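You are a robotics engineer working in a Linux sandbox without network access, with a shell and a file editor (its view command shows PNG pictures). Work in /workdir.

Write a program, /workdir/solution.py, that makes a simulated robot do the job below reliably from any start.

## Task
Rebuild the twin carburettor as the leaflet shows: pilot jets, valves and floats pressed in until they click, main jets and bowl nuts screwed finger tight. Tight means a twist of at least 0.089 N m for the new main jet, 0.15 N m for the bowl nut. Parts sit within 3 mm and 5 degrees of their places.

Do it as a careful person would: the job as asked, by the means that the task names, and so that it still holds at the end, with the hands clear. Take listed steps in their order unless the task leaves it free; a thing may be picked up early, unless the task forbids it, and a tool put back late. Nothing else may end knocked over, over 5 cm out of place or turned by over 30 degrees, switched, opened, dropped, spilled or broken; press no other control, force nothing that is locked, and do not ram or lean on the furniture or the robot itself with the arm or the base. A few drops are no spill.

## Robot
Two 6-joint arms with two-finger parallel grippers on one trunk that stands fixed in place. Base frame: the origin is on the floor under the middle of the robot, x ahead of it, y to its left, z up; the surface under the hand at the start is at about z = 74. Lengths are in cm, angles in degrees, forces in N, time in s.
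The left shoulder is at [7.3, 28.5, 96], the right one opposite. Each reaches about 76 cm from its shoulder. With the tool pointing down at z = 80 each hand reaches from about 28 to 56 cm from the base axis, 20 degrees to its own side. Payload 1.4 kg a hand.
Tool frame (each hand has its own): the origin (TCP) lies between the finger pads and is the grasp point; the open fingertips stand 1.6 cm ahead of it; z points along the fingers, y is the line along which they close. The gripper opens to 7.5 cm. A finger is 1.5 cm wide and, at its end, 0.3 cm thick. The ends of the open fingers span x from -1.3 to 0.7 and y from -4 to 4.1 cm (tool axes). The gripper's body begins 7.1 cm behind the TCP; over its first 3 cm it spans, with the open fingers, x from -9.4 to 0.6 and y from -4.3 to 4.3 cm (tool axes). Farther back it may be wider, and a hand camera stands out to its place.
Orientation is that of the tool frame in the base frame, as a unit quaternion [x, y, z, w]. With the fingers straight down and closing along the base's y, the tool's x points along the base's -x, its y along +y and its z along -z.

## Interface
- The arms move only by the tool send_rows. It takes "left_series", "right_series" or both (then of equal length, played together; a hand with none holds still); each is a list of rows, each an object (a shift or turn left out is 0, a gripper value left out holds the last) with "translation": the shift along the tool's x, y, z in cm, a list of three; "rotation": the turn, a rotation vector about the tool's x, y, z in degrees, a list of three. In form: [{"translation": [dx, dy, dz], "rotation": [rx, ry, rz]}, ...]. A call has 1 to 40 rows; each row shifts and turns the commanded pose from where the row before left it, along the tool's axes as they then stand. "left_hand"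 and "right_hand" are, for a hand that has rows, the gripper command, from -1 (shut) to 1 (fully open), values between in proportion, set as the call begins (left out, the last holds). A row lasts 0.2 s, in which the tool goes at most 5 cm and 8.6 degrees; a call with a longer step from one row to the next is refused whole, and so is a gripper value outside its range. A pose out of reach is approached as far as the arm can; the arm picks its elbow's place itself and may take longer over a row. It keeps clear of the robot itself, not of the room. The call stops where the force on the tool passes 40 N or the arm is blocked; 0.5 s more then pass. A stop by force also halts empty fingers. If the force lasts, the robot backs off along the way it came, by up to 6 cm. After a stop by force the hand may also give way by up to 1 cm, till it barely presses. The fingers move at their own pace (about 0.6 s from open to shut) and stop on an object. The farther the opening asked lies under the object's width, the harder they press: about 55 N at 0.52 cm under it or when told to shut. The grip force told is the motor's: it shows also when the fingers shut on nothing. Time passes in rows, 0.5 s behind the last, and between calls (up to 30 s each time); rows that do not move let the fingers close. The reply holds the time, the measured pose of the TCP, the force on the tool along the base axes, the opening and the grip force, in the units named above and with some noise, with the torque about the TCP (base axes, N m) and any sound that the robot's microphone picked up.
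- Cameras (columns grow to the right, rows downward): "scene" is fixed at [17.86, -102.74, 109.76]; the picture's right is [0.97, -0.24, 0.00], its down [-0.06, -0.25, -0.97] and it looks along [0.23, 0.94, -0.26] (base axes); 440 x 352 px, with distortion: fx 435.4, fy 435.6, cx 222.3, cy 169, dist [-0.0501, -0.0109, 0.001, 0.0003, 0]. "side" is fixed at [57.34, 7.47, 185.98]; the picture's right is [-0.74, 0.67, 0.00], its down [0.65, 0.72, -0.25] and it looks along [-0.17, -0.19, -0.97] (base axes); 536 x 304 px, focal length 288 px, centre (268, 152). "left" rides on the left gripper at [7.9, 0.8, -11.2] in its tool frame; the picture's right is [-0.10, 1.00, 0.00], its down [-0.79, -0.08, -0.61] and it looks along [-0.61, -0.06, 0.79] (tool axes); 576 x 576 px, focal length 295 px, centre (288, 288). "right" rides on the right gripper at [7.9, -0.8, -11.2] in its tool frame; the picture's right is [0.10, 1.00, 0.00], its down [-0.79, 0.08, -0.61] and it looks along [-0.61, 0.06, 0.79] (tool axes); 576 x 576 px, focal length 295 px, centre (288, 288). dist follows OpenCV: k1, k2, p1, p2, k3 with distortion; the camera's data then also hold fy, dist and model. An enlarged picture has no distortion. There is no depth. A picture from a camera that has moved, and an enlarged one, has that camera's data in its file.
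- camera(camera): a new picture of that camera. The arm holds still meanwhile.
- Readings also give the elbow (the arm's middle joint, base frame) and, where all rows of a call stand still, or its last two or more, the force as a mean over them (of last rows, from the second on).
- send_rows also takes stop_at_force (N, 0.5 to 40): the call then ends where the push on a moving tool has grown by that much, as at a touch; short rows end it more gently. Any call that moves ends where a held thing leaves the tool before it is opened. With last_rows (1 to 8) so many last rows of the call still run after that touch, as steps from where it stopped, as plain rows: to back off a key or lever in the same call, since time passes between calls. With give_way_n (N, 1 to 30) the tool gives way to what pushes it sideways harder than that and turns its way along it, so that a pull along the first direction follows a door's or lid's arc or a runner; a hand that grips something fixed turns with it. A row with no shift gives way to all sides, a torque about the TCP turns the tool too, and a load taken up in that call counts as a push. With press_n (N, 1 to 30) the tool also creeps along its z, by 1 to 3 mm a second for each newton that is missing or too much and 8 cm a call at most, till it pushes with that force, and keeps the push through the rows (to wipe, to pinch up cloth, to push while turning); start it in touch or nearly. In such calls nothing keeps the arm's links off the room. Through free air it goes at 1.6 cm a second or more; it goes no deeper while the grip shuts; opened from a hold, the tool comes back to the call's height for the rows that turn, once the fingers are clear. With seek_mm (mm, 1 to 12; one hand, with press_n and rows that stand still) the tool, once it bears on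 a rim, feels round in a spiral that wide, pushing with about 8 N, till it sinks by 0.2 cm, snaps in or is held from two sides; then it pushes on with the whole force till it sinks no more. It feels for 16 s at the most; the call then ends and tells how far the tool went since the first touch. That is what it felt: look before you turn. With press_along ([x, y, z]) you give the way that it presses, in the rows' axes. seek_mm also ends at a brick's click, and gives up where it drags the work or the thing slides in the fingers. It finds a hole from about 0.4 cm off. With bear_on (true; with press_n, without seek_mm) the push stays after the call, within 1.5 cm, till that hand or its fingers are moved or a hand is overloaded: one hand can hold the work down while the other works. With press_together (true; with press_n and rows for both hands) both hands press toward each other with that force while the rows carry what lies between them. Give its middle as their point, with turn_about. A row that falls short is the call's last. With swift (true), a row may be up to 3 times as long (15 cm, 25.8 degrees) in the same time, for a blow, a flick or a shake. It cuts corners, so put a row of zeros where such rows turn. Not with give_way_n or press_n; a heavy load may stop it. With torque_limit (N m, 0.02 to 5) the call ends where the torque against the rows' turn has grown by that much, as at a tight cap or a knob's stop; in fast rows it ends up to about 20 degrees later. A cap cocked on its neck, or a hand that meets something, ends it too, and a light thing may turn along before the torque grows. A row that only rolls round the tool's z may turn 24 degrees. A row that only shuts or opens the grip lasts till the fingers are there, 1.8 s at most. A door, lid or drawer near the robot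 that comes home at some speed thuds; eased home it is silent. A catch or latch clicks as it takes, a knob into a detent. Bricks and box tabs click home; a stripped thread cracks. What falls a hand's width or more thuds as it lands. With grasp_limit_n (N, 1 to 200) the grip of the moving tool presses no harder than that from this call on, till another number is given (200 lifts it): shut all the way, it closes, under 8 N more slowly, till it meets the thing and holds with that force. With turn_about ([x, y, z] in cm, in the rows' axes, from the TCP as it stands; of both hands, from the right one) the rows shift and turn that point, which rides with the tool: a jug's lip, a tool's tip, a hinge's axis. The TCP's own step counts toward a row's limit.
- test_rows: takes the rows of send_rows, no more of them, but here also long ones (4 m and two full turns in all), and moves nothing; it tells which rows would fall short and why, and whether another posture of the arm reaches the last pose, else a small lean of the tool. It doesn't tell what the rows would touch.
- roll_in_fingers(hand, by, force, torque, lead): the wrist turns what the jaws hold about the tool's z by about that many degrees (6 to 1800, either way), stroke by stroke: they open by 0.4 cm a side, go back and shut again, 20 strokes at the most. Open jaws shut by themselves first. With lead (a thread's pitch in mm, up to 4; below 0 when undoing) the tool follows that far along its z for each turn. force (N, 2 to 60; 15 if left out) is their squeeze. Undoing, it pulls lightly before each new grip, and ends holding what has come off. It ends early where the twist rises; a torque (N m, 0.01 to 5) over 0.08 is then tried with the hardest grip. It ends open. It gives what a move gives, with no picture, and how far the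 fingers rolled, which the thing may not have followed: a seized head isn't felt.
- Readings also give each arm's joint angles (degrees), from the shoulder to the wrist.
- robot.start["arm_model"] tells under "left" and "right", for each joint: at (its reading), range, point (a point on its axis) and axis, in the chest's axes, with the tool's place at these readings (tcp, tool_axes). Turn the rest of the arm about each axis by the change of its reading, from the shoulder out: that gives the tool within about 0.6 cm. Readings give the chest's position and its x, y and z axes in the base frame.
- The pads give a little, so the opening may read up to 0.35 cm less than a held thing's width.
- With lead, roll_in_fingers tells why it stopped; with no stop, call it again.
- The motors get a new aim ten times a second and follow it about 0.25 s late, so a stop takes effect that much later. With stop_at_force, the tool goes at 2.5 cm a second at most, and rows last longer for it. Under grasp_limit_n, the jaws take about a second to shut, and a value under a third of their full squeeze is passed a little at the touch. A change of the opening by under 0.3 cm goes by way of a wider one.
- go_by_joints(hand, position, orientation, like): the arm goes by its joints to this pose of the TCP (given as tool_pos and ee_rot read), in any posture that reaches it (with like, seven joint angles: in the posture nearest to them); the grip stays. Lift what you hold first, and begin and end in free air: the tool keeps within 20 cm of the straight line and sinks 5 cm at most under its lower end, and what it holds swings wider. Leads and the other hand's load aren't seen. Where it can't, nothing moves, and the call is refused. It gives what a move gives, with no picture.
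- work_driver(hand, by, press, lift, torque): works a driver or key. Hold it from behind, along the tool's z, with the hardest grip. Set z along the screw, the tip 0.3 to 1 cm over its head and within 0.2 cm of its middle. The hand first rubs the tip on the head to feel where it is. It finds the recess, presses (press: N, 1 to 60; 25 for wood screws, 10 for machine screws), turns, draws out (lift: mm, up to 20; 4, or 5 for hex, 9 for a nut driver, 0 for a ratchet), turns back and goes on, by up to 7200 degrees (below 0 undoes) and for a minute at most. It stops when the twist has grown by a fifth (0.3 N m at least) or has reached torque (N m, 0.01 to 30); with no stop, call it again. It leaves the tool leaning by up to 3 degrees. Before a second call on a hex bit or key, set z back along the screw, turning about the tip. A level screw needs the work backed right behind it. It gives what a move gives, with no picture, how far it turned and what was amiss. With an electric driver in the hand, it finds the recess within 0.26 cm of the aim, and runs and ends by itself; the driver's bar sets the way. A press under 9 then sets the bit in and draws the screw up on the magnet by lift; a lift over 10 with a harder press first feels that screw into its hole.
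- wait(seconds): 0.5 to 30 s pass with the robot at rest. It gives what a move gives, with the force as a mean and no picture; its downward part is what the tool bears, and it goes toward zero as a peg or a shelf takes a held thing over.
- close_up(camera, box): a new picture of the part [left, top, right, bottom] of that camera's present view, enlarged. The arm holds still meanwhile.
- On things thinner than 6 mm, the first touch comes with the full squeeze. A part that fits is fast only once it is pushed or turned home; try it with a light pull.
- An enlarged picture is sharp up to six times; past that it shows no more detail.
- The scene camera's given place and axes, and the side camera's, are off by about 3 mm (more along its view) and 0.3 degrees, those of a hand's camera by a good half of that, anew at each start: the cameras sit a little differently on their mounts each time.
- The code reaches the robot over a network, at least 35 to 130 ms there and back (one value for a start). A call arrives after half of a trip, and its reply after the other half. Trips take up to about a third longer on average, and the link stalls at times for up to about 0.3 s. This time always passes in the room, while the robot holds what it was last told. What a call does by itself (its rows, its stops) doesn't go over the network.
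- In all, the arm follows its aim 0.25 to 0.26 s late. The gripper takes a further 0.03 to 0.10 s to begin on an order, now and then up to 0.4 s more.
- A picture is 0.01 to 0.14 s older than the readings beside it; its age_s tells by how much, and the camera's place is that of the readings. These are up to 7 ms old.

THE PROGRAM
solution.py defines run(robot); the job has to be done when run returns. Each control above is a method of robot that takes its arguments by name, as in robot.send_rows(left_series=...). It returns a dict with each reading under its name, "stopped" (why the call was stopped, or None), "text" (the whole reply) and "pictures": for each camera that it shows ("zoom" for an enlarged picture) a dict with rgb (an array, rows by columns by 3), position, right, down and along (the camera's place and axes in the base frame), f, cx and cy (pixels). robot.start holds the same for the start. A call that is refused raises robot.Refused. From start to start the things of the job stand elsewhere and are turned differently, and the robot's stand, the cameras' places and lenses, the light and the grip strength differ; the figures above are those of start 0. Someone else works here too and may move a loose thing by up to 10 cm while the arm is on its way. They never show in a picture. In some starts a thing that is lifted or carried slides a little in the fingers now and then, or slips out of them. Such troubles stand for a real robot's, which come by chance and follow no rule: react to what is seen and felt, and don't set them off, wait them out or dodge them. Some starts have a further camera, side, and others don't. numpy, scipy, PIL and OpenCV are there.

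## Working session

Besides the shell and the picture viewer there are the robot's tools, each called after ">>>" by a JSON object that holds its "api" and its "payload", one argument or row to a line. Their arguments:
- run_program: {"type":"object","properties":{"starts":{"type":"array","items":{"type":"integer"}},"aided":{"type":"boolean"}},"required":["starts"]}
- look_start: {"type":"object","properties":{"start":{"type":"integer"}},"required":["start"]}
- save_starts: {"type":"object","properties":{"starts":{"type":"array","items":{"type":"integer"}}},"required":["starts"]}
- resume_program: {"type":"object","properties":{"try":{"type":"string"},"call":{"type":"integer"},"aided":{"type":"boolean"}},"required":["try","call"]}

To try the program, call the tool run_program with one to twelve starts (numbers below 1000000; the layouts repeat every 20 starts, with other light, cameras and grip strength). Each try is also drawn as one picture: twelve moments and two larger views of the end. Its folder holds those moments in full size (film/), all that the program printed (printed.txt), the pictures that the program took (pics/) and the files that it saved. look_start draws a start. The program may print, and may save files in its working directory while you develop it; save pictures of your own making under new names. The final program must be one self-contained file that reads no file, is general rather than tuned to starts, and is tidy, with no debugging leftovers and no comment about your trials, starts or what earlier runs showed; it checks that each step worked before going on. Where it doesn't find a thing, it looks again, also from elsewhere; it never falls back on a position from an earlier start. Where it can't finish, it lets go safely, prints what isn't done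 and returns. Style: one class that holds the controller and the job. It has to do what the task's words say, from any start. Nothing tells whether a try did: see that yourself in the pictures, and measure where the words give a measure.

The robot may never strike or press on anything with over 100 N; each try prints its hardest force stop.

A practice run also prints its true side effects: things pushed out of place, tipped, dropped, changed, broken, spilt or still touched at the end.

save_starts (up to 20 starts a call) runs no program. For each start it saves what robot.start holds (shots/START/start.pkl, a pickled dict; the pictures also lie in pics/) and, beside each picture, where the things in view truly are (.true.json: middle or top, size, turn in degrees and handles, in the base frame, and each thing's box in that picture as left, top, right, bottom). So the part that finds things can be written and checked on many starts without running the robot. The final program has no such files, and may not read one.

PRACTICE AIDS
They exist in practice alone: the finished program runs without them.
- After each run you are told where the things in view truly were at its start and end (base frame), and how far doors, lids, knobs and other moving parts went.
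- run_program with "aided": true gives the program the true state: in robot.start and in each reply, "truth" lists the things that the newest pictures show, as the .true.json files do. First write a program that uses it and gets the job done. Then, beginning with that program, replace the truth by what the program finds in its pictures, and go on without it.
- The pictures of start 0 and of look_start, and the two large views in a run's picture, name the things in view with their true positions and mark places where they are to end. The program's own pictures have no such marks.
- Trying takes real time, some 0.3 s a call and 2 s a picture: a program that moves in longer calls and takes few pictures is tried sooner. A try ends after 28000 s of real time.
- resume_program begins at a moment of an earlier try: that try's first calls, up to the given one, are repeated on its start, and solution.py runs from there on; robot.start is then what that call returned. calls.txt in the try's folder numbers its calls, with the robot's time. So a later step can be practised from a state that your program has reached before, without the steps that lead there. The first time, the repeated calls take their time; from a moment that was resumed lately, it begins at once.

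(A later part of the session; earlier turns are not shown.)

```bash
cd /workdir && cat src/i_handling.py
```

```text
    # ------------------------------------------------------------ keeping track of things

    def others(self, *apart):
        return [thing for thing in self.things if not any(thing is one for one in apart)]

    def loose(self, kind):
        return [thing for thing in self.things if thing.kind is kind and thing.chamber is None]

    def fitted(self, kind, chamber):
        return next((thing for thing in self.things if thing.kind is kind and thing.chamber == chamber), None)

    def lose(self, part, how):
        self.things = self.others(part)
        raise RuntimeError(f"the {part.kind.name} {how}")

    def seat_of(self, kind, chamber):
        return self.carb.pose @ CHAMBERS[chamber] @ kind.seat

    def own_seat(self, part):
        """The seat of a part that is in its chamber, turned about its axis as the part is."""
        return twisted_like(part.kind, self.seat_of(part.kind, part.chamber), part.pose)

    def large_seated(self, *apart):
        """The large parts on the carburettor, and the shape of its chambers with them."""
        large = [thing for thing in self.others(*apart) if thing.chamber is not None and not thing.kind.lying]
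        return large, assembly(tuple((thing.kind.name, thing.chamber) for thing in large))

    def move_carb(self, pose):
        change = pose @ inverse(self.carb.pose)
        self.carb.pose = pose
        for thing in self.things:
            if thing.chamber is not None:
                thing.pose = change @ thing.pose

    def search(self, wanted, attempt):
        """Looks over the bench for the things of the job, and then closely at doubtful spots for those still missing."""
        self.use(None)
        views = self.survey(min(attempt, 1))
        if self.carb is None:
            self.calibrate(views)
        self.show("survey", views)
        for view in views:
            prepare(view)
        self.things = [thing for thing in self.things
                       if thing.kind.seat is None and thing.kind is not TRAY or thing.pose[2, 3] > BENCH + RIM - 2]
        if self.carb:
            found = [one for one in find_large(Record(**{**vars(CARB), "shape": self.large_seated()[1]}), views, self.things[:1])
                     if one.proof > 0.42 and one.pose[:3, 0] @ self.carb.pose[:3, 0] > 0]
            self.move_carb(max(found, key=lambda one: one.proof, default=self.carb).pose)
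        spots = find_things(views, self.things)
        del views
        self.trace("FOUND", [kind.name for kind in missing(self.things)], np.round(spots[:8], 1).tolist())
        self.carb = next((thing for thing in self.things if thing.kind is CARB), None)
        if self.carb is None:
            raise RuntimeError("the carburettor is not to be seen")
        self.outdated = False
        ranks = [rank + 5 * sum(length(spot - old) < 1.5 for old in self.inspected) for rank, spot in enumerate(spots)]
        spots = [spots[i] for i in np.argsort(ranks)[:8 + 4 * attempt]]
        nooks = [apply(self.carb.pose @ at, (x, y, -0.3)) for at in CHAMBERS for x in (-1.7, 1.7) for y in (-2.2, 0, 2.2)]
        for count, spot in enumerate(spots[:8] + nooks * (attempt % 2) + spots[8:]):
            lacking = any(kind.lying and (count < 8 or kind is wanted) for kind in missing(self.things))
            if lacking and vacant(self.things, spot, 0.15):
                self.inspect(spot)
        self.save("search")

    def go_and_see(self, point, turned):
        """Brings a hand's camera near the point; gives that arm, or None where there is no such place."""
        vantage = best_vantage(self.arms.values(), self.things, point, turned)
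        if vantage:
            self.travel(self.use(vantage.hand), vantage.tool, 7.5)
        return vantage and self.arms[vantage.hand]

    def inspect(self, spot):
        """Looks at the spot from two sides, and takes note of a small part that stands or lies there."""
        views = [self.look(arm, spot, 9) for turned in (-45, 45) if (arm := self.go_and_see(spot, turned))]
        found = cross_check(find_resting(spot, views, self.things) + find_propped(spot, views, self.things), views, self.things)
        self.show("inspect", views, spot, found)
        admit(found, [], self.things, 0.56)
        self.inspected += [spot] if vacant(self.things, spot, 0.15) else []

    def locate(self, arm, part, radius):
        """Looks for a resting part within radius of where it is thought to be.

        Tells whether it is there, or None where that place is out of sight.
        """
        kind, middle = part.kind, middle_of(part)
        view, screens = self.look(arm, middle, kind.size + 2 * radius), screens_near(self.others(part), middle)
        if not in_sight(kind, part.pose, view, screens):
            self.trace("out of sight")
            return None
        found = find_again(part, view, radius, screens)
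        self.show("locate", view, looks(kind, part.pose), part.pose, found)
        if not proved(kind, found, view):
            return False
        part.pose, part.proof = squared(kind, found.pose), found.share
        return True

    def locate_boards(self, arm, point):
        """Measures the pose of a board that is close to the point."""
        for board in self.loose(TRAY):
            if clearance(TRAY.shape, board.pose, [point], 4) < 4 and (view := self.look(arm, point, 18)):
                found = fit(TRAY.shape, board.pose, [view], [0.3, 0.3, 0.1, 0.1, 0.1, 1], np.geomspace(0.6, 0.1, 6),
                            screens_near(self.others(board), point))
                self.show("board", view, TRAY.shape, board.pose, found)
                if found.share > 0.3:
                    board.pose = found.pose

    def locate_carb(self, arm, chamber, width, *unproved):
        """Measures the carburettor's pose from the edges of its chambers and of the large parts on them."""
        middle, (large, shape) = (self.carb.pose @ CHAMBERS[chamber])[:3, 3], self.large_seated(*unproved)
        screens = screens_near(self.others(self.carb, arm.held, *large), middle)
        if arm.held:
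            screens.append((arm.held.kind.shape, arm.tool @ arm.held.grip, 0.05))
        level = shift(*middle[:2], BENCH + RIM) @ turn("z", heading(self.carb.pose[:3, 0]))
        for reach, yaws, size in ((0.8, (0,), width), (3, range(-6, 7, 2), max(width, 24))):
            view = self.look(arm, middle, size)
            found = match(shape, [level @ turn("z", yaw) @ inverse(CHAMBERS[chamber]) for yaw in yaws], view, reach,
                          [0.3, 0.3, 0.2, 0.4, 0.4, 1], screens)
            self.show("carb", view, shape, self.carb.pose, found)
            if found.share > 0.4:
                self.move_carb(found.pose)
                return
        self.outdated = True
        raise RuntimeError("the carburettor is not where it was")

    def locate_held(self, arm):
        """Measures how the part lies in the fingers, unless other things hide it."""
        part, kind = arm.held, arm.held.kind
        middle = apply(arm.tool @ part.grip, kind.middle)
        screens = screens_near(self.others(part), middle)
        for radius, least in ((0.64, 0.5), (2.0, 0.4)) if arm.opening > part.width / 2 else ():
            view = self.look(arm, middle, kind.size + 2 * radius + 0.3)
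            if not in_sight(kind, view.tool @ part.grip, view, screens):
                return
            found = find_held(part, view, radius, screens)
            self.show("held", view, kind.shape, view.tool @ part.grip, found)
            if found.share > least and proved(kind, found, view):
                part.grip = twisted_like(kind, inverse(view.tool) @ found.pose, part.grip)
                return
        raise RuntimeError(f"the {kind.name} is not seen in the hand")

    # ------------------------------------------------------------ handling

    def travel(self, arm, goal, opening=None):
        poses = route(arm, eased(arm, goal), self.others(arm.held), max(arm.opening, opening or 0))
        self.send(arm, poses, opening, rest=2)

    def use(self, hand):
        """Parks the other arm and gives this one."""
        for arm in self.arms.values():
            parked = self.outlook(arm, *PARKED)
            if arm.hand != hand and length(arm.tool[:3, 3] - parked[:3, 3]) > 6:
                self.travel(arm, parked)
        return self.arms.get(hand)

    def arm_at_work(self):
        return min(self.arms.values(), key=lambda arm: length((arm.tool - self.carb.pose)[:3, 3]))

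    def settle(self, arm, goal, tolerance, depth=0.2, enough=0.0):
        """Small moves until the pads or the held part's pins are within tolerance (cm) sideways and depth in height.

        Each move lands a little at random, so the demand is eased from one to the next. Where something holds the
        hand up, it eases off, and goes on only if it is within enough (cm).
        """
        marks, wound = marks_of(arm), np.zeros(6)
        for attempt in itertools.count():
            errors, ease = apply(goal, marks) - apply(arm.tool, marks), 0.015 * max(0, attempt - 1)
            if length(errors[:, :2]).max() < tolerance + ease and abs(errors[:, 2]).max() < depth + ease:
                self.trace("settled", attempt, errors[0])
                return
            if attempt > 12 or length((forward(arm.hand, arm.joints + wound) - arm.read)[:3, 3]) > 2:
                arm.command = arm.joints + wound
                self.trace("held up", attempt, errors[0], self.reading[arm.hand + "_contact_force"], np.degrees(wound))
                self.send(arm, [arm.tool])
                if length(errors).max() < enough:
                    return
                raise RuntimeError("something holds the hand up")
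            aim = eased(arm, nudged(arm.tool, offset(arm.tool, goal) * (0.85 if attempt else 1)))
            self.send(arm, [aim], pace=0.6)
            wound += read_joints(arm.hand, arm.trim, aim, arm.swing) - arm.joints

    def pick(self, arm, part, carry):
        """Takes the part up as planned; tells False where it has to be planned anew."""
        take, station, planned = carry.take, carry.start, part.pose
        hold = inverse(planned) @ take.tool
        clear = min(top_of(part) - apply(take.tool, TIP)[:, 2].min() + 0.4, station.lift)
        self.travel(arm, raised(take.tool, station.lift), free_opening(station, take))
        there = self.locate(arm, part, 1.5)
        if there is None:
            raise RuntimeError(f"the {part.kind.name} is out of the hand's sight")
        if not there:
            self.lose(part, "is not where it was")
        if take.room < 0.5 and part.pose[2, 3] < BENCH + 2:
            self.locate_boards(arm, middle_of(part))
            station.scene = surroundings(self.others(part), middle_of(part), 28)
        if not alike(planned, part.pose, 0.7, 10) or room_at(station, take, part.pose @ hold) < min(0, take.room - 0.15):
            return False
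        for height in (clear, 0.25):
            self.settle(arm, raised(part.pose @ hold, height), 0.1, 0.25, enough=0.3)
        if self.locate(arm, part, 0.6) is False:
            raise RuntimeError(f"the {part.kind.name} is not seen between the fingers")
        self.settle(arm, part.pose @ hold, 0.06, 0.08, enough=0.33)
        if part.kind.lying:
            self.send(arm, [], take.width + 0.1 if arm.opening > take.width + 0.45 else None, rest=1)
            self.settle(arm, part.pose @ hold, 0.18, 0.15, enough=0.36)
        if part.kind is GASKET and (short := apply(hold, TIP)[:, 2].min()) > -0.05:
            self.send(arm, [raised(part.pose @ hold, -0.1 - short)], pace=0.2, rest=2, load=1.5)
            self.trace("tips down", short, self.reading[arm.hand + "_contact_force"])
        self.grasp(arm, part, take.grip.width, part.kind.squeeze)
        hangs = part.kind is GASKET and abs(part.pose[2, 2]) < 0.5 and top_of(part) > BENCH + RIM
        free = unhooked(part, self.carb) @ arm.tool if hangs else arm.tool
        self.send(arm, [free, raised(free, station.lift)][0 if hangs else 1:], pace=0.8)
        return True

    def grasp(self, arm, part, width, force):
        """Shuts the fingers, which centre and straighten the part and turn a hexagon's flats to themselves."""
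        grip = inverse(arm.tool) @ part.pose
        if part.kind.lying and abs(grip[1, 2]) < 0.7:
            grip = aimed(grip, unit(grip[:3, 2] * [1, 0, 1]))
            grip = grip @ turn("z", heading(grip[1]) - 90)
        aside = apply(grip, part.kind.middle)[1]
        grip[1, 3] -= aside if abs(aside) < width else 0
        part.grip, part.width = grip, width
        self.send(arm, [], 0, rest=1, grasp_limit_n=force)
        self.trace("shut", arm.opening, self.reading[arm.hand + "_gripper_force"], apply(inverse(part.grip), PAD))
        if not 0.8 * width - 0.1 < arm.opening < min(1.2 * width, width + 0.4):
            self.send(arm, [], max(width, arm.opening) + 0.5, rest=1)
            raise RuntimeError(f"the fingers missed the {part.kind.name}")
        arm.held = part

    def let_go(self, arm, spare, lift):
        """Opens the fingers and draws them up. Where they jam, it tries other openings, and at last lifts the part out."""
        part, tool = arm.held, arm.tool
        part.pose, part.propped = squared(part.kind, tool @ part.grip), False
        for pull, less in ((0.5, 0), (1, 0.06), (1.5, -0.06)):
            self.send(arm, [], part.width + spare - less, rest=1, grasp_limit_n=30)
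            self.send(arm, [raised(tool, lift)], pace=0.6, rest=1, load=-pull)
            self.trace("rose", arm.tool[:3, 3] - tool[:3, 3], arm.opening)
            if arm.tool[2, 3] > tool[2, 3] + 0.6 * lift:
                arm.held = None
                return
        self.send(arm, [tool], 0, pace=0.6, grasp_limit_n=part.kind.squeeze)
        if not part.kind.twist:
            part.chamber = None
            for pull in range(2, 15, 2):
                if arm.tool[2, 3] < tool[2, 3] + 0.7:
                    self.send(arm, [raised(tool, 1)], pace=0.3, rest=1, load=-pull)
        raise RuntimeError(f"the fingers jam beside the {part.kind.name}")

    def bring(self, arm, station_at, pose):
        """Carries the held part until it hangs over the pose, however it lies or slides in the fingers."""
        part = arm.held
        for looked in range(5):
            station = station_at([arm], self.others(part), part.kind, pose, part)
            way = best_way(station, (arm.hand, 0))
            if way.cost == math.inf and looked:
                raise RuntimeError(f"the {part.kind.name} lies awkwardly in the fingers")
            if way.cost < math.inf:
                self.trace("bring", way.cost, way.room, np.degrees(backward(arm.hand, way.tool)).round())
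                start, goal = arm.tool, raised(way.tool, station.lift)
                if not alike(start, goal, 0.6, 4):
                    self.travel(arm, goal)
                if looked and alike(start, goal, 1.2, 12):
                    return
            self.locate_held(arm)
        raise RuntimeError(f"the {part.kind.name} keeps sliding in the fingers")

    def over(self, arm, pose, height):
        """The tool pose that holds the part that high over the pose, or over the nearest one that looks the same."""
        grip = arm.held.grip
        return raised(twisted_like(arm.held.kind, pose, arm.tool @ grip) @ inverse(grip), height)

    def height_over(self, arm, pose):
        pins = arm.held.kind.pins
        return float((apply(arm.tool @ arm.held.grip, pins) - apply(pose, pins))[:, 2].mean())

    def lower(self, arm, pose, height, most):
        """Lowers the held part step by step, bearing down with at most that many N; tells whether it got that low."""
        force = 0
        while (left := self.height_over(arm, pose)) > height and force <= most and not self.clicked:
            self.send(arm, [self.over(arm, pose, max(left - 0.45, height - 0.2))], pace=0.2, rest=1, load=force)
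            self.trace("lower", force, self.rel(arm, pose))
            if self.height_over(arm, pose) > left - 0.15:
                force += 1.7
        return left <= height or self.clicked

    def put_down(self, arm, pose, by_feel=False):
        part, self.clicks[self.step] = arm.held, False
        if not by_feel:
            self.settle(arm, self.over(arm, pose, 0.6), 0.15)
        self.lower(arm, pose, -3 if by_feel else -1.2, 2)
        self.send(arm, [arm.tool], pace=0.6)
        self.let_go(arm, 0.8, 3)
        if self.locate(arm, part, 1.2) is False:
            self.lose(part, "did not stay where it was put")

    def slide_away(self, board, part):
        """Takes the board by its rack, and slides it a little away from a part that no grip gets at."""
        move = best_slide(self.things, board, part)
        station = rest_station(self.arms.values(), self.others(board), TRAY, board.pose)
        way = cheapest_way(station)
        if way.cost == math.inf or self.board_slid:
            self.lose(part, "cannot be brought to its seat")
        arm = self.use(way.arm.hand)
        self.travel(arm, raised(way.tool, station.lift), free_opening(station, way))
        self.settle(arm, way.tool, 0.4, 0.5)
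        self.send(arm, [], 0, rest=1, grasp_limit_n=25)
        self.board_slid = True
        self.attempt(lambda: self.send(arm, [shift(*move) @ arm.tool], pace=0.25))
        self.send(arm, [], way.width + 0.8, rest=1)
        self.send(arm, [raised(arm.tool, station.lift)], pace=0.8)
        board.pose = shift(*move) @ board.pose
        self.search(part.kind, 0)

    # ------------------------------------------------------------ fitting

    def insert(self, arm, chamber):
        """Sets the held part into its seat or onto its thread, trying a little aside where it stands on a rim."""
        kind, self.clicks[self.step] = arm.held.kind, False
        self.locate_carb(arm, chamber, kind.outlook + 3)
        seat = self.seat_of(kind, chamber)
        self.settle(arm, self.over(arm, seat, self.height_over(arm, seat) - 0.3), 0.15, 0.5)
        asides = np.vstack([circle(0, 0, 2), circle(0.12, 0, 4)[[2, 0, 1, 3]], circle(0.22, 0, 6)])
        for aside in apply(turn("z", heading(arm.tool[:3, 1]) - 90), asides):
            self.settle(arm, self.over(arm, shift(*aside) @ self.seat_of(kind, chamber), kind.entry + 0.5), 0.12)
            self.locate_carb(arm, chamber, kind.outlook)
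            seat = shift(*aside) @ self.seat_of(kind, chamber)
            self.settle(arm, self.over(arm, seat, kind.entry + 0.25), 0.05)
            self.trace("hover", self.rel(arm, seat))
            if self.lower(arm, seat, kind.entry - kind.sink, 3.5) and self.push_home(arm, seat):
                return
            self.send(arm, [raised(arm.tool, kind.entry + 0.9 - self.height_over(arm, seat))], pace=0.5, rest=1)
            self.locate_held(arm)
        raise RuntimeError(f"the {kind.name} does not go in")

    def push_home(self, arm, seat):
        """Takes a part that has entered down to its stop, and tells whether it got there.

        One that has to click is pushed harder until it does, and again if it pops out as the hand eases off.
        """
        kind = arm.held.kind
        if kind is GASKET:
            self.lower(arm, seat, 0.4, 1)
        for kept in (0, 2.5, 4):
            for force in range(4, kind.push + 1, 3) if kind.push else () if kind is GASKET else (0, 3):
                self.send(arm, [self.over(arm, seat, kind.thread)], pace=0.3, rest=3, load=force)
                self.trace("press", force, self.rel(arm, seat))
                if self.clicked:
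                    break
            clicked, down = self.clicked, self.height_over(arm, seat) + GIVE * kind.push < 0.3
            self.send(arm, [arm.tool], pace=0.5, load=kept)
            if self.clicked or not clicked:
                break
        return self.clicked or down or not kind.push

    def look_in_seat(self, arm, part):
        """Tells whether the part is seen in or near its seat, looking from elsewhere too until that is settled.

        One that merely stands too high stays assigned to its chamber; one that is farther off counts as loose again.
        """
        kind, chamber, error, evidence, part.done = part.kind, part.chamber, None, 0, False
        top = apply(self.own_seat(part), (0, 0, kind.height + 0.05 if kind.lying else 4.5))
        for turned in (None, -45, 45, -75, 75):
            arm = arm if turned is None else self.go_and_see(top, turned)
            if arm:
                self.locate_carb(arm, chamber, kind.outlook + 3, part)
                part.pose = seat = self.own_seat(part)
                if self.locate(arm, part, 0.8) and part.pose[2, 3] > seat[2, 3] - 0.35:
                    error = offset(seat @ shift(*kind.middle), part.pose @ shift(*kind.middle))
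                    self.trace("SEATED?", error)
                    in_place = length(error[:3]) < 0.3 and length(error[3:5]) < 5
                    evidence += (part.proof - 0.3) * (1 if in_place else -0.3)
                    if in_place and evidence > 0.22:
                        part.pose, part.done = seat, self.clicked or not kind.push
                        return True
        if error is None:
            self.things = self.others(part)
            return False
        part.pose = nudged(self.own_seat(part) @ shift(*kind.middle), error) @ shift(*-kind.middle)
        part.chamber = chamber if length(error[:2]) < 0.3 and length(error[3:5]) < 8 else None
        self.clicks[kind.name, chamber] = False
        return True

    def check_seated(self, arm, part):
        if not self.look_in_seat(arm, part):
            raise RuntimeError(f"the {part.kind.name} is not seen in its place")
        if not part.done:
            raise RuntimeError(f"the {part.kind.name} is not home")

    def press_again(self, part):
        """Grips a part that stands too high in its seat and pushes it home once more; gives the arm that holds it."""
        kind = part.kind
        station = seat_station(self.arms.values(), self.others(part), kind, self.own_seat(part))
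        way = cheapest_way(station)
        if way.cost == math.inf:
            raise RuntimeError(f"no hand has room to press the {kind.name}")
        arm, hold, proud = self.use(way.arm.hand), inverse(station.pose) @ way.tool, (part.pose - station.pose)[2, 3]
        self.travel(arm, raised(way.tool, station.lift), way.width + max(0.35, kind.release))
        for height, tolerance in ((0.9, 0.12), (0, 0.07)):
            self.locate_carb(arm, part.chamber, kind.outlook + 3, part)
            self.settle(arm, raised(self.own_seat(part) @ hold, proud + height), tolerance, tolerance + 0.03)
        if not self.attempt(self.grasp, arm, part, way.width, kind.squeeze):
            self.lose(part, "is not felt in its seat")
        self.push_home(arm, self.own_seat(part))
        return arm

    def take_head(self, part):
        """Grips a part that stands on its thread, where the hand has the longest stroke before it."""
        kind, seat = part.kind, self.own_seat(part)
        part.pose = raised(seat, np.clip(part.pose[2, 3] - seat[2, 3], 0, kind.thread))
        plan = best_strokes(self.arms.values(), self.others(part), kind, part.pose)
        if plan.hand is None:
            raise RuntimeError(f"no hand has room to turn the {kind.name}")
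        arm = self.use(plan.hand)
        self.travel(arm, raised(plan.tool, 1.6), kind.holds[0].width + 1.2)
        for height, tolerance in ((0.3, 0.15), (0, 0.07)):
            if not self.locate(arm, part, 0.6):
                raise RuntimeError(f"the {kind.name} is not seen on its thread")
            yaw = heading(arm.tool[:3, 1]) - 90 - heading(part.pose[:3, 0])
            hold = hold_pose(kind, kind.holds[0], yaw - wrap(yaw, 60), plan.pitch)
            self.settle(arm, raised(part.pose @ hold, height), tolerance, tolerance + 0.03)
        self.grasp(arm, part, kind.holds[0].width, 50)
        return arm

    def stroke(self, arm):
        """Turns the held part clockwise as far as the arm can; tells by how much, and if it bore its full twist.

        The joints' friction sets the stop by torque off early, so the last degrees are made in steps, each read at rest.
        """
        twist, axis = arm.held.kind.twist, aimed(arm.tool @ arm.held.grip, UP)
        start, torques = self.over(arm, axis, 0), [0, 0, 0]
        span = spin_range(arm, start, axis, -1, surroundings(self.others(arm.held), axis[:3, 3], 25), arm.opening)
        self.send(arm, [start], load=2)
        turned = span
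        if not self.send(arm, [spun(start, axis, -degrees) for degrees in range(5, span + 1, 5)], load=2, torque_limit=twist):
            turned = wrap(heading(start[:3, 1]) - heading(arm.tool[:3, 1]) - 90) + 90
            while turned < span and np.mean(torques[-3:]) < twist:
                turned += 3
                self.send(arm, [spun(start, axis, -turned)], rest=2, load=2)
                torques.append(min(self.reading[arm.hand + "_ft_torque"][2], 1.25 * twist))
                self.trace("tighten", turned, self.reading[arm.hand + "_ft_torque"][2], arm.opening)
        self.trace("stroke", span, wrap(heading(start[:3, 1]) - heading(arm.tool[:3, 1]) - 90) + 90, self.rel(arm, self.seat_of(arm.held.kind, arm.held.chamber)))
        self.send(arm, [arm.tool])
        return turned, np.mean(torques[-3:]) >= twist

    def screw(self, arm):
        """Screws the held part, which stands on its thread, tight; gives the arm that made the last stroke.

        The threads take over two turns, so a part that is tight sooner has to prove so again in a fresh grip.
        """
        part, total, tight = arm.held, 0, False
        for _ in range(30):
            was_tight, (turned, tight) = tight, self.stroke(arm)
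            total += turned
            self.let_go(arm, 1.2, 1.6)
            if tight and (was_tight or total > 900):
                return arm
            arm = self.take_head(part)
        raise RuntimeError(f"the {part.kind.name} does not get tight")
```

```bash
cd /workdir && cat src/g_planning.py src/h_control.py
```

```text
from f_finding import *


# ---------------------------------------------------------------- planning

def room(scene, arm, tool, opening, stroke=0, floor=BENCH):
    """The least distance between the scene, its floor included, and the hand, whose fingers close by stroke."""
    least, wrist = math.inf, joint_frames(arm.hand, backward(arm.hand, tool))[3] @ shift(*LINKS[4][0])
    hand = hand_shape(round(opening, 1), round(stroke, 2))
    for shape, cloud, pose in ((hand, hand.cloud, tool), (WRIST.shape, WRIST.cloud, wrist)):
        points = apply(pose, cloud)
        lowest = points[:, 2].min()
        least = min(least, lowest - floor, clearance(scene, np.eye(4), points),
                    clearance(shape, pose, scene.cloud[scene.cloud[:, 2] > lowest - 1.5], 1.5))
    return least


def cramp(arm, tool, opening):
    """How near (cm) the hand is to being kept off the robot's stand; the robot judges that by its raw readings."""
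    read = forward(arm.hand, read_joints(arm.hand, arm.trim, tool))
    return 1.5 - room(surroundings([OWN_STAND], read[:3, 3], 25), arm, read, opening, floor=0)


def within_reach(hand, tool):
    """The joint angles for this pose, held a little inside their ranges."""
    return np.clip(backward(hand, tool), JOINT_RANGE[:, 0] + 0.1, JOINT_RANGE[:, 1] - 0.1)


def marks_of(arm):
    """The points (tool axes) by which the hand is aimed: the pins of the part that it holds, or else the pads."""
    return apply(arm.held.grip, arm.held.kind.pins) if arm.held else PAD[None]


def eased(arm, tool):
    """The pose, leant outward about the hand's marks as far as it takes to keep the elbow off its full stretch."""
    pivot = shift(*apply(tool, marks_of(arm).mean(0))) @ turn("z", heading(tool[:3, 3] - ARM_BASE[arm.hand]))
    poses = (pivot @ turn("y", -degrees) @ inverse(pivot) @ tool for degrees in np.arange(0, 8, 0.2))
    return next((pose for pose in poses if read_joints(arm.hand, arm.trim, pose)[2] > math.radians(-56)), tool)


def strain(arm, tool, lift):
    """How awkward it is for the arm to stand at this pose and lift (cm) over it; infinite out of reach."""
    if length(tool[:3, 3] - ARM_BASE[arm.hand]) > 72:
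        return math.inf
    joints = read_joints(arm.hand, arm.trim, tool)
    margin = min(joint_margin(joints), (math.degrees(joints[2]) + 63) / 2.5)
    if margin > 2 and lift:
        above = read_joints(arm.hand, arm.trim, raised(tool, lift))
        margin = min(margin, joint_margin(np.r_[above[:2], joints[2], above[3:]]))
    if margin < (0.5 if arm.held else 2):
        return math.inf
    return 8 / min(margin, 16) + 2 * max(0.0, abs(joints[4]) - 0.7) + 2 * max(0.0, abs(joints[0]) - 1.0)


def tips_over(tool, level):
    return raised(tool, max(0.0, level - apply(tool, TIP)[:, 2].min()))


def hold_pose(kind, hold, yaw, pitch):
    """The tool in the part's axes."""
    tool = turn("z", yaw) @ shift(*hold.point) @ hold.turn @ pointing(0, pitch) @ shift(*-PAD)
    return tips_over(tool, kind.ledge) if hold.point[2] > kind.ledge and hold.turn[2, 2] == 1 else tool


@functools.lru_cache(maxsize=None)
def grips_for(name):
    """The ways in which the fingers can hold a part without touching the rest of it."""
    kind = next(kind for kind in (*LEAFLET_ORDER, TRAY) if kind.name == name)
    holds = [(hold, 0) for hold in kind.holds] + [(hold, 6 - 3.5 * hold.turn[2, 2]) for hold in kind.makeshifts]
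    pitches = [pitch for pitch in range(-180, 180, 5) if pitch % 10 == 0 or 30 < abs(pitch) < 150]
    pitches += [-25, -15, -5, 5, 15, 22.5, 25, 27.5] if kind is VALVE else []
    grips = [Record(tool=hold_pose(kind, hold, 0, pitch), pivot=shift(*hold.point), width=hold.width, cost=cost, leeway=0)
             for hold, cost in holds for pitch in pitches]
    return [grip for grip in grips
            if clearance(hand_shape(round(grip.width + 0.1, 1)), grip.tool, kind.shape.points) > 0
            and clearance(hand_shape(round(grip.width + 1.4, 1), 1.1), grip.tool, kind.shape.points) > 0.09]


def approaches(kind, pose, skewed):
    """The turns of a grip round the part, each with its cost. A skewed one leaves it to the fingers to set it square."""
    period = 180 if lies(kind, pose) else kind.period
    skews = (0, -15, 15) if skewed and kind.lying else (0,)
    askew = [(turn("z", roll) @ turn("x", slant), 7 * bool(roll) + 7 * bool(slant))
             for roll in (skews if period else (0,)) for slant in (skews if lies(kind, pose) else (0,))]
    return [(turn("z", yaw), *skew) for yaw in range(0, 360, period or 10) for skew in askew]


def make_station(arms, things, kind, pose, grips, skewed=False, **traits):
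    """A place where a part is taken or left, with the ways in which each hand may reach it with each grip.

    traits: how high the hand comes and leaves over it (lift), how much wider (spare) and narrower (pinch) than
    the part the fingers may be there, the least room that they may have, the cost of not seeing the place from
    over it (blind), and the lean of the tool that counts as awkward.
    """
    ways, turns = {}, approaches(kind, pose, skewed)
    turns += [(yaw @ turn("z", 5), *rest) for yaw, *rest in turns if len(grips) == 1 and len(turns) == 36]
    floor = apply(pose, kind.cloud)[:, 2].min() if lies(kind, pose) else floor_at(things, pose[:3, 3])
    level = [(number, grip) for number, grip in enumerate(grips) if abs(pose[2] @ grip.tool[:, 1]) < 0.8]
    for (number, grip), (yaw, skew, toll) in itertools.product(level, turns):
        tool = pose @ yaw @ (grip.pivot @ skew @ inverse(grip.pivot) @ grip.tool if toll else grip.tool)
        lean = math.degrees(math.atan2(-tool[2, 0], -tool[2, 2]))
        if -58 - grip.leeway < lean < min(73, 4.2 * traits["lean"]) + grip.leeway:
            width, cost = grip.width + 0.2 * bool(toll), grip.cost + toll + ((lean - 8) / traits["lean"]) ** 2
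            under = floor_at(things, apply(tool, PAD)) if kind is GASKET else floor
            tool = tips_over(tool, under + 0.12 + bool(toll) * abs(tool[2, 1]) * width / 2)
            for arm in arms:
                ways.setdefault((arm.hand, number), []).append(
                    Record(arm=arm, tool=tool, grip=grip, width=width, cost=cost, strain=None, room=None))
    bounds = {key: min(way.cost for way in ways[key]) for key in ways}
    scene = surroundings(things, pose[:3, 3], 28, 0.3)
    return Record(kind=kind, pose=pose, ways=ways, bounds=bounds, scene=scene, **traits)


def present_grip(held):
    return held and [Record(tool=inverse(held.grip), width=held.width, cost=0, leeway=10)]


def rest_station(arms, things, kind, pose, held=None, skewed=False):
    return make_station(arms, things, kind, pose, present_grip(held) or grips_for(kind.name), skewed,
                        lift=2.5 if kind.lying else 3.2, spare=0.3 if kind.lying else 0.6, pinch=0.25, least=-0.15, blind=30, lean=22)


def seat_station(arms, things, kind, pose, held=None):
    grips = present_grip(held) or [grip for grip in grips_for(kind.name) if grip.cost == 0]
    return make_station(arms, things, kind, pose, grips, spare=0.2, pinch=0.05, least=-kind.graze[bool(held)], blind=1.5, lean=20 - kind.push / 3,
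                        lift=max(kind.entry + 1.2, (3 if kind.lying else 4.1) - kind.seat[2, 3]))


def room_at(station, way, tool):
    return room(station.scene, way.arm, tool, way.width + station.spare, station.spare + station.pinch)


def best_way(station, key):
    """The cheapest of a station's ways for one hand and grip; strain and room are counted in as they are needed."""
    while True:
        way = min(station.ways.get(key, ()), key=lambda way: way.cost, default=Record(cost=math.inf))
        if way.cost == math.inf or way.room is not None:
            station.bounds[key] = way.cost
            return way
        if way.strain is None:
            plumb = abs(way.tool[:2, 2] @ unit(way.tool[:2, 3] - ARM_BASE[key[0]][:2])) < 0.1
            way.strain = strain(way.arm, way.tool, station.lift) + 0.6 * plumb
            way.cost += way.strain + 5 * sum(alike(tool, way.tool, 4, 12) for tool in way.arm.mishaps)
            way.cost += 1.0 if way.arm.held and not alike(way.arm.tool, way.tool, math.inf, 11) else 0
            continue
        above = raised(way.tool, station.lift)
        way.room = room_at(station, way, way.tool)
        if way.room > station.least:
            way.room = min(way.room, room_at(station, way, above))
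        blind = sum(share * hidden(station.scene, np.eye(4), apply(tool, EYE), apply(way.tool, [PAD]))[0]
                    for tool, share in ((above, 1), (way.tool, 0.1)))
        way.cost += station.blind * blind + (3 * cramp(way.arm, way.tool, way.width + 1) if way.tool[0, 3] < 30 else 0)
        way.cost += 0.8 / (way.room - station.least + 0.05) if way.room > station.least else math.inf


def cheapest_way(station):
    return min((best_way(station, key) for key in station.ways), key=lambda way: way.cost, default=Record(cost=math.inf))


def free_opening(station, way):
    """The widest opening at which the fingers keep about as clear of other things as of the part."""
    least = min(0.0, way.room) - 0.02
    spares = (spare for spare in (1.4, 1.1, 0.8, 0.55) if room(station.scene, way.arm, way.tool, way.width + 1.6 * spare) > least)
    return min(7.5, way.width + next(spares, station.spare))


def best_carry(start, end, limit):
    """The cheapest grip, if under the limit, with which one hand takes a part at one station to the other."""
    best, bounds = None, ((bound + end.bounds.get(key, limit), key) for key, bound in start.bounds.items() if bound < limit)
    for bound, key in sorted(bounds):
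        if bound < limit:
            take = best_way(start, key)
            if take.cost < limit and take.cost + (leave := best_way(end, key)).cost < limit:
                limit = take.cost + leave.cost
                best = Record(cost=limit, hand=key[0], start=start, end=end, take=take, leave=leave)
    return best


def free_poses(kind, things, lying):
    """Poses on, beside or between the boards in which the part can be set down clear of all else."""
    def clear(cloud):
        return clearance(scene, np.eye(4), np.maximum(cloud, cloud.min(0) + 0.7 * UP)) > 0.6

    scene = surroundings(things, BENCH * UP, 120)
    boards = [thing.pose for thing in things if thing.kind is TRAY]
    spots = [apply(board, (side * x, y, 0)) for board in boards for side in SIDES
             for x, y in ((4.4, -9.6), (13.5, -9), (13.5, -2), (2, -4.5), (5, -0.5), (5, 6))]
    spots += [share * apply(boards[0], (0, y, 0)) + (1 - share) * apply(boards[-1], (0, y, 0))
              for share in (0.4, 0.5, 0.6) for y in (-9, -3) if len(boards) > 1]
    turns = [turn("z", yaw) for yaw in range(0, kind.period or 1, 30 if kind.period < 360 else 45)]
    sides = on_its_side(kind)[:1] + [tipped(kind, degrees) for degrees in kind.tips]
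    turns += [turn("z", yaw) @ side for yaw in range(0, 360, 45) for side in sides if lying]
    poses = [board @ shift(5, 5.8, 1.8) for board in boards if kind is GASKET]
    for spot in spots:
        floor = floor_at(things, spot)
        poses += [shift(*spot[:2], floor) @ one for one in turns if floor < BENCH + 1 or kind.lying and not lies(kind, one)]
    return [pose for pose in poses if clear(apply(pose, kind.cloud))]


def relay_stations(arms, things, kind, pose):
    """The stations at which a part is left and taken anew; left at a slant, it falls onto its foot in between."""
    station = rest_station(arms, things, kind, pose)
    fallen = raised(aimed(pose, UP), floor_at(things, pose[:3, 3]) - pose[2, 3])
    return station, rest_station(arms, things, kind, fallen) if 0.4 < pose[2, 2] < 0.9 else station


def best_chain(arms, things, part, seat, relays):
    """The cheapest carries that bring a part to its seat; at a relay between two it is set down and taken anew."""
    kind, toll = part.kind, 7
    start, end = rest_station(arms, things, kind, part.pose, skewed=True), seat_station(arms, things, kind, seat)
    best, chains, stops = Record(cost=150, carries=[]), [Record(cost=0, carries=[], end=start)], None
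    for done in range(relays + 1):
        for chain in chains:
            if carry := best_carry(chain.end, end, best.cost - chain.cost):
                best = Record(cost=chain.cost + carry.cost, carries=chain.carries + [carry])
        if best.cost < (done + 2) * toll or done == relays:
            break
        stops = stops or [relay_stations(arms, things, kind, pose)
                          for pose in free_poses(kind, things, part.pose[2, 2] < 0.7)]
        starts, chains = sorted(chains, key=lambda chain: chain.cost)[:40], []
        for stop, onward in stops:
            limit, cheapest = best.cost - 3, []
            for chain in starts:
                if carry := best_carry(chain.end, stop, limit - chain.cost - toll):
                    limit = chain.cost + toll + carry.cost
                    cheapest = [Record(cost=limit, carries=chain.carries + [carry], end=onward)]
            chains += cheapest
    return best


def best_refuge(arm, things):
    """The station and the way by which a hand most easily gets rid of what it holds; at a pinch, as it hangs."""
    def underside(pose):
        return np.r_[apply(pose, kind.middle)[:2], apply(pose, kind.cloud)[:, 2].min()]

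    def as_it_hangs(pose):
        hanging = pointing(heading(pose[:3, 3] - ARM_BASE[arm.hand]), 15) @ arm.held.grip
        return shift(*underside(pose) - underside(hanging)) @ hanging

    kind = arm.held.kind
    poses = free_poses(kind, things, True)
    for choice in (poses, map(as_it_hangs, poses)):
        stations = (rest_station([arm], things, kind, pose, arm.held) for pose in choice)
        if options := [(one, way) for one in stations if (way := best_way(one, (arm.hand, 0))).cost < math.inf]:
            return min(options, key=lambda option: option[1].cost)
    raise RuntimeError(f"there is no place for the {kind.name}")


def find_obstacle(arms, things, part, seat):
    """The board or loose part without which the part could be brought to its seat, or else the nearest loose one."""
    def distance(thing):
        return clearance(thing.kind.shape, thing.pose, [middle_of(part) + UP], 8)

    def in_the_way(thing):
        return best_chain(arms, [other for other in things if other is not thing], part, seat, 2).carries

    near = sorted((thing for thing in things if thing.kind.holds and thing.chamber is None and distance(thing) < 8
                   and floor_at([thing], middle_of(part)) == BENCH), key=distance)
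    return next(itertools.chain(filter(in_the_way, near), (thing for thing in near if thing.kind is not TRAY)), None)


def best_removal(arms, things, obstacle, point):
    """The cheapest carry, if any, that takes a loose part well away from the point."""
    start, best = rest_station(arms, things, obstacle.kind, obstacle.pose), None
    for pose in free_poses(obstacle.kind, things, obstacle.pose[2, 2] < 0.7):
        if length(pose[:3, 3] - point) > 8 + obstacle.kind.size / 2:
            best = best_carry(start, rest_station(arms, things, obstacle.kind, pose), best.cost if best else 60) or best
    return best


def best_slide(things, board, part):
    """The move of 3.3 cm that takes the board farthest from the part and bumps nothing."""
    def worth(move):
        pose = shift(*move) @ board.pose
        return clearance(TRAY.shape, pose, [middle_of(part) + 1.5 * UP], 6) + 5 * clearance(TRAY.shape, pose, beside, 0.2)

    beside = np.vstack([apply(thing.pose, thing.kind.cloud) for thing in things
                        if floor_at([board], middle_of(thing)) == BENCH])
    return max(circle(3.3, 0, 8) @ board.pose[:3, :3].T * [1, 1, 0], key=worth)


def unhooked(part, carb):
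    """The move that swings a part which hangs from the carburettor outward about its top, clear of the throats."""
    cloud, normal = apply(part.pose, part.kind.cloud), part.pose[:2, 2]
    outward = normal * (normal @ (part.pose - carb.pose)[:2, 3])
    hinge = shift(*cloud[cloud[:, 2].argmax()]) @ turn("z", heading(outward))
    return hinge @ turn("y", -20) @ inverse(hinge)


def best_vantage(arms, things, point, turned):
    """A hand and a pose from which its camera sees the point from near by, turned about that much to one side."""
    scene, options = surroundings(things, point, 30), []
    for arm, yaw, pitch, back in itertools.product(arms, range(-75, 76, 15), (0, 15, 30, 45), (9, 14, 20)):
        tool = shift(*point) @ pointing(heading(point - ARM_BASE[arm.hand]) + yaw, pitch) @ shift(-2, 0, -back)
        options.append((strain(arm, tool, 0) + abs(yaw - turned) / 20 + abs(pitch - 15) / 15 + back / 4, arm, tool))
    for cost, arm, tool in sorted(options, key=lambda option: option[0]):
        if cost < math.inf and room(scene, arm, tool, 7.5, 6) > 1.4 and not hidden(scene, np.eye(4), apply(tool, EYE), point + circle(0.45, 0, 6)).any():
            return Record(hand=arm.hand, tool=tool)
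    return None


def route(arm, goal, things, opening):
    """Tool poses that lead to the goal, as low as the things on the way allow."""
    start = arm.tool
    scene = surroundings(things, (start[:3, 3] + goal[:3, 3]) / 2, length(start[:3, 3] - goal[:3, 3]) / 2 + 25)
    best = -math.inf, None
    for height in (0, 84, 89, 93, 97, 101, 105):
        knots = [within_reach(arm.hand, raised(end, height - end[2, 3])) for end in (start, goal) if end[2, 3] < height]
        knots = [backward(arm.hand, start), *knots, backward(arm.hand, goal)]
        poses = [forward(arm.hand, joints) for a, b in zip(knots, knots[1:])
                 for joints in np.linspace(a, b, 2 + int(np.max(np.degrees(abs(b - a)) / [4, 5, 5, 7, 7, 8])))[1:]]
        worst = 0.0
        for pose in poses[:-1]:
            gap = room(scene, arm, pose, opening)
            if arm.held:
                load = apply(pose @ arm.held.grip, arm.held.kind.cloud[::3])
                gap = min(gap, clearance(scene, np.eye(4), load), load[:, 2].min() - BENCH)
            worst = min(worst, gap - min(1.4, *(0.3 * length(pose[:3, 3] - end[:3, 3]) for end in (start, goal))))
            if worst <= best[0]:
                break
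        else:
            best = worst, poses
        if worst == 0:
            break
    return best[1]


def spin_range(arm, tool, about, way, scene, opening):
    """How far (degrees) the tool can be spun that way round."""
    least = min(0.0, room(scene, arm, tool, opening) - 0.1)
    for degrees in range(5, 200, 5):
        pose = spun(tool, about, way * degrees)
        if strain(arm, pose, 0.5) > 2.2 or degrees % 15 == 0 and room(scene, arm, pose, opening) < least:
            return degrees - 5
    return degrees


def best_strokes(arms, things, kind, pose):
    """The hand and the pose from which it can give a screwed part its longest strokes."""
    scene, best = surroundings(things, pose[:3, 3], 25), Record(worth=-math.inf, hand=None)
    for arm, pitch in itertools.product(arms, range(0, 55, 5)):
        outward = heading(pose[:3, 3] - ARM_BASE[arm.hand]) - heading(pose[:3, 0])
        tool = pose @ hold_pose(kind, kind.holds[0], outward, pitch)
        if strain(arm, tool, 2) < 2.2 and room(scene, arm, tool, kind.holds[0].width + 1.4) > -0.05:
            back, forth = (spin_range(arm, tool, pose, way, scene, kind.holds[0].width + 1.4) for way in (1, -1))
            worth = min(back + forth, (back + forth) // 60 * 60 + 15, 195) - 1.5 * pitch
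            if back + forth >= 60 and worth > best.worth:
                best = Record(worth=worth, hand=arm.hand, tool=spun(tool, pose, back - (back + outward) % 60),
                              span=back + forth, pitch=pitch)
    return best
from g_planning import *


# ---------------------------------------------------------------- the robot and the job

# How far (cm) the arm gives for each N that it bears down, without showing it in its readings.
GIVE = 0.025

# Poses of the left tool as x, y, z, yaw and pitch; the right one mirrors them.
PARKED = (22, 45, 100, 43, 5)
OUTLOOKS = ((26, 42, 100, 0, 0), (38, 44, 103, 10, 22), (41, 38, 100, -75, 20), (40, 26, 101, 75, 25),
            (40, 17, 104, -10, 27), (42, 5, 102, -75, 25), (27, 12, 100, 0, 0), (33, 14, 97, -110, 0))


class Rebuilder:
    """Drives the two arms and does the job. A step that does not work out raises RuntimeError."""

    def __init__(self, robot):
        self.robot, self.reading = robot, robot.start
        self.arms = {hand: Record(hand=hand, trim=np.zeros(len(TRIM_SPREAD)), swing=0.0, joints=None, command=None,
                                  lag=np.zeros(6), held=None, mishaps=[]) for hand in HANDS}
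        self.things, self.carb, self.outdated = [OWN_STAND], None, True
        self.step, self.clicks = None, {}
        self.chance, self.inspected, self.board_slid = np.random.default_rng(0), [], False
        self.note(robot.start)
        for arm in self.arms.values():
            arm.mount = arm.given_mount = inverse(arm.read) @ camera_pose(robot.start["pictures"][arm.hand])

    # ------------------------------------------------------------ moving

    @property
    def clicked(self):
        """Whether the part of the present step has been heard to click in, and not to pop out again."""
        return self.clicks.get(self.step, False)

    def note(self, reading):
        self.reading = reading
        for sound in re.findall("snap|click|pop", " ".join(re.findall("(?m)^heard.*", reading.get("text", "")))):
            self.clicks[self.step] = sound != "pop"
        for hand, arm in self.arms.items():
            arm.read = shift(*reading[hand + "_tool_pos"])
            arm.read[:3, :3] = Rotation.from_quat(reading[hand + "_ee_rot"]).as_matrix()
            joints = backward(hand, arm.read)
            if arm.joints is not None:
                arm.swing = float(np.clip(arm.swing + math.degrees(joints[0] - arm.joints[0]) / 0.105, -1, 1))
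            arm.joints, arm.opening = joints, reading[hand + "_opening"]
            arm.tool = true_tool(hand, arm.trim, joints, arm.swing)

    def send(self, arm, poses, opening=None, pace=4.0, rest=0, load=0, **options):
        """Leads the tool through these true poses, by at most pace (cm) a row, and then rests for some rows.

        load: the push (N) with which the pads are to bear down there; the soft joints are wound up by that much.
        Tells whether it got through; a stop is a failure, except at a torque limit or a part that has clicked home.
        """
        steps, command = [], arm.joints if arm.command is None else arm.command
        last = forward(arm.hand, command + arm.lag)
        for pose in poses:
            before, command = command, read_joints(arm.hand, arm.trim, eased(arm, pose), arm.swing)
            if load:
                command += load_torques(arm.hand, backward(arm.hand, pose), apply(pose, PAD), -load * UP) / JOINT_STIFFNESS
            arm.lag = dragged(arm.lag, command, 3 * (command - before))
            aim = forward(arm.hand, command + arm.lag)
            whole = offset(last, aim)
            for between in blend(last, aim, max(1, math.ceil(max(length(whole[:3]) / pace, length(whole[3:]) / 8.4)))):
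                steps.append(offset(last, between))
                last = between
        if poses:
            arm.command = command if load else None
        rows = [{"translation": step[:3].tolist(), "rotation": step[3:].tolist()}
                for step in steps + [np.zeros(6)] * rest]
        if opening is not None:
            options[arm.hand + "_hand"] = min(1.0, opening / 3.75 - 1)
        for first in range(0, len(rows), 40):
            self.note(self.robot.send_rows(**{arm.hand + "_series": rows[first:first + 40]}, **options))
            if why := self.reading["stopped"]:
                arm.command, arm.lag = None, np.zeros(6)
                if "torque grew" in why or load and self.clicked and "blocked" in why:
                    return False
                raise RuntimeError(why)
        arm.lag = dragged(arm.lag, command, 0.4 * (command - arm.joints))
        return True

    def swing_to(self, arm, pose, **options):
        start, end = backward(arm.hand, arm.tool), backward(arm.hand, pose)
        count = 1 + int(np.degrees(abs(end - start).max()) / 5)
        return self.send(arm, [forward(arm.hand, joints) for joints in np.linspace(start, end, count + 1)[1:]], **options)

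    # ------------------------------------------------------------ seeing

    def picture(self, arm, box):
        taken = self.robot.close_up(camera=arm.hand, box=box)["pictures"]["zoom"]
        view = Record(hand=arm.hand, rgb=np.asarray(taken["rgb"], np.uint8), f=taken["f"], cache={}, swing=arm.swing,
                      centre=np.array([taken["cx"], taken["cy"]]) - 0.5, opening=arm.opening,
                      joints=backward(arm.hand, camera_pose(taken) @ inverse(arm.given_mount)))
        return self.placed(view)

    def placed(self, view):
        """Gives the view the camera's true pose, as far as it is known, and the hand as a screen before it."""
        arm = self.arms[view.hand]
        view.tool = true_tool(arm.hand, arm.trim, view.joints, view.swing)
        view.pose = true_camera(view, arm.trim, arm.mount)
        view.screens = [(hand_shape(round(view.opening, 1)), view.tool, 0.05)]
        return view

    def look(self, arm, point, width):
        """An enlarged picture about width (cm) across around the point, or None where that is out of sight."""
        lens = self.robot.start["pictures"][arm.hand]
        local, size = apply(inverse(arm.tool @ arm.mount), point), len(lens["rgb"])
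        middle = size / 2 + lens["f"] * local[:2] / max(local[2], 1.0)
        if middle.min() < 0 or middle.max() > size:
            return None
        side = int(np.clip(width * lens["f"] * length(local) / local[2] ** 2, size / 6, size))
        left, top = (int(value) for value in np.clip(middle - side / 2, 0, size - side))
        return self.picture(arm, [left, top, left + side, top + side])

    def find_mounts(self, views):
        """Shifts each camera on its hand until the open fingertips are seen where they are."""
        for arm in self.arms.values():
            shifts, tips = [], fingertips(arm.opening)
            own = [self.placed(view) for view in views if view.hand == arm.hand]
            for pair in zip(own[0:10:2], own[1:10:2]):
                pair = [Record(**{**vars(view), "pose": inverse(view.tool) @ view.pose, "screens": [], "cache": {}})
                        for view in pair]
                shifts.append(fit(tips, np.eye(4), pair, [0.2] * 3 + [0] * 3, (0.5, 0.4, 0.3, 0.2, 0.1, 0.05)).pose[:3, 3])
            arm.mount = shift(*-np.median(shifts, axis=0)) @ arm.mount

    def survey(self, scatter):
        """Pictures of the whole bench from both hands, taken from poses that stray by scatter (0 to 1)."""
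        views = []
        for arm in self.arms.values():
            self.swing_to(arm, self.outlook(arm, *PARKED), opening=7.5)
        for arm in self.arms.values():
            for outlook in OUTLOOKS:
                pose = self.outlook(arm, *outlook + scatter * self.chance.uniform(-1, 1, 5) * [0, 4, 0, 15, 0])
                self.swing_to(arm, forward(arm.hand, within_reach(arm.hand, pose)) if scatter else pose, rest=3)
                views += [self.picture(arm, [left, 0, left + 300, 300]) for left in (0, 276)]
            self.swing_to(arm, self.outlook(arm, *PARKED))
        return views

    def calibrate(self, views):
        """Finds the joints' offsets and the cameras' true places, and corrects the views by them."""
        self.find_mounts(views)
        matches = bench_matches(views)
        if len(matches) < 60:
            raise RuntimeError("the bench shows too little pattern to calibrate the arms")
        trims = solve_trims(views, matches, {hand: arm.mount for hand, arm in self.arms.items()})
        for hand, arm in self.arms.items():
            arm.trim = trims[hand]
        self.find_mounts(views)
        self.note(self.reading)
        for view in views:
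            self.placed(view)

    @staticmethod
    def outlook(arm, x, y, z, yaw, pitch):
        side = 1 if arm.hand == "left" else -1
        return shift(x, side * y, z) @ pointing(side * yaw, pitch)
```

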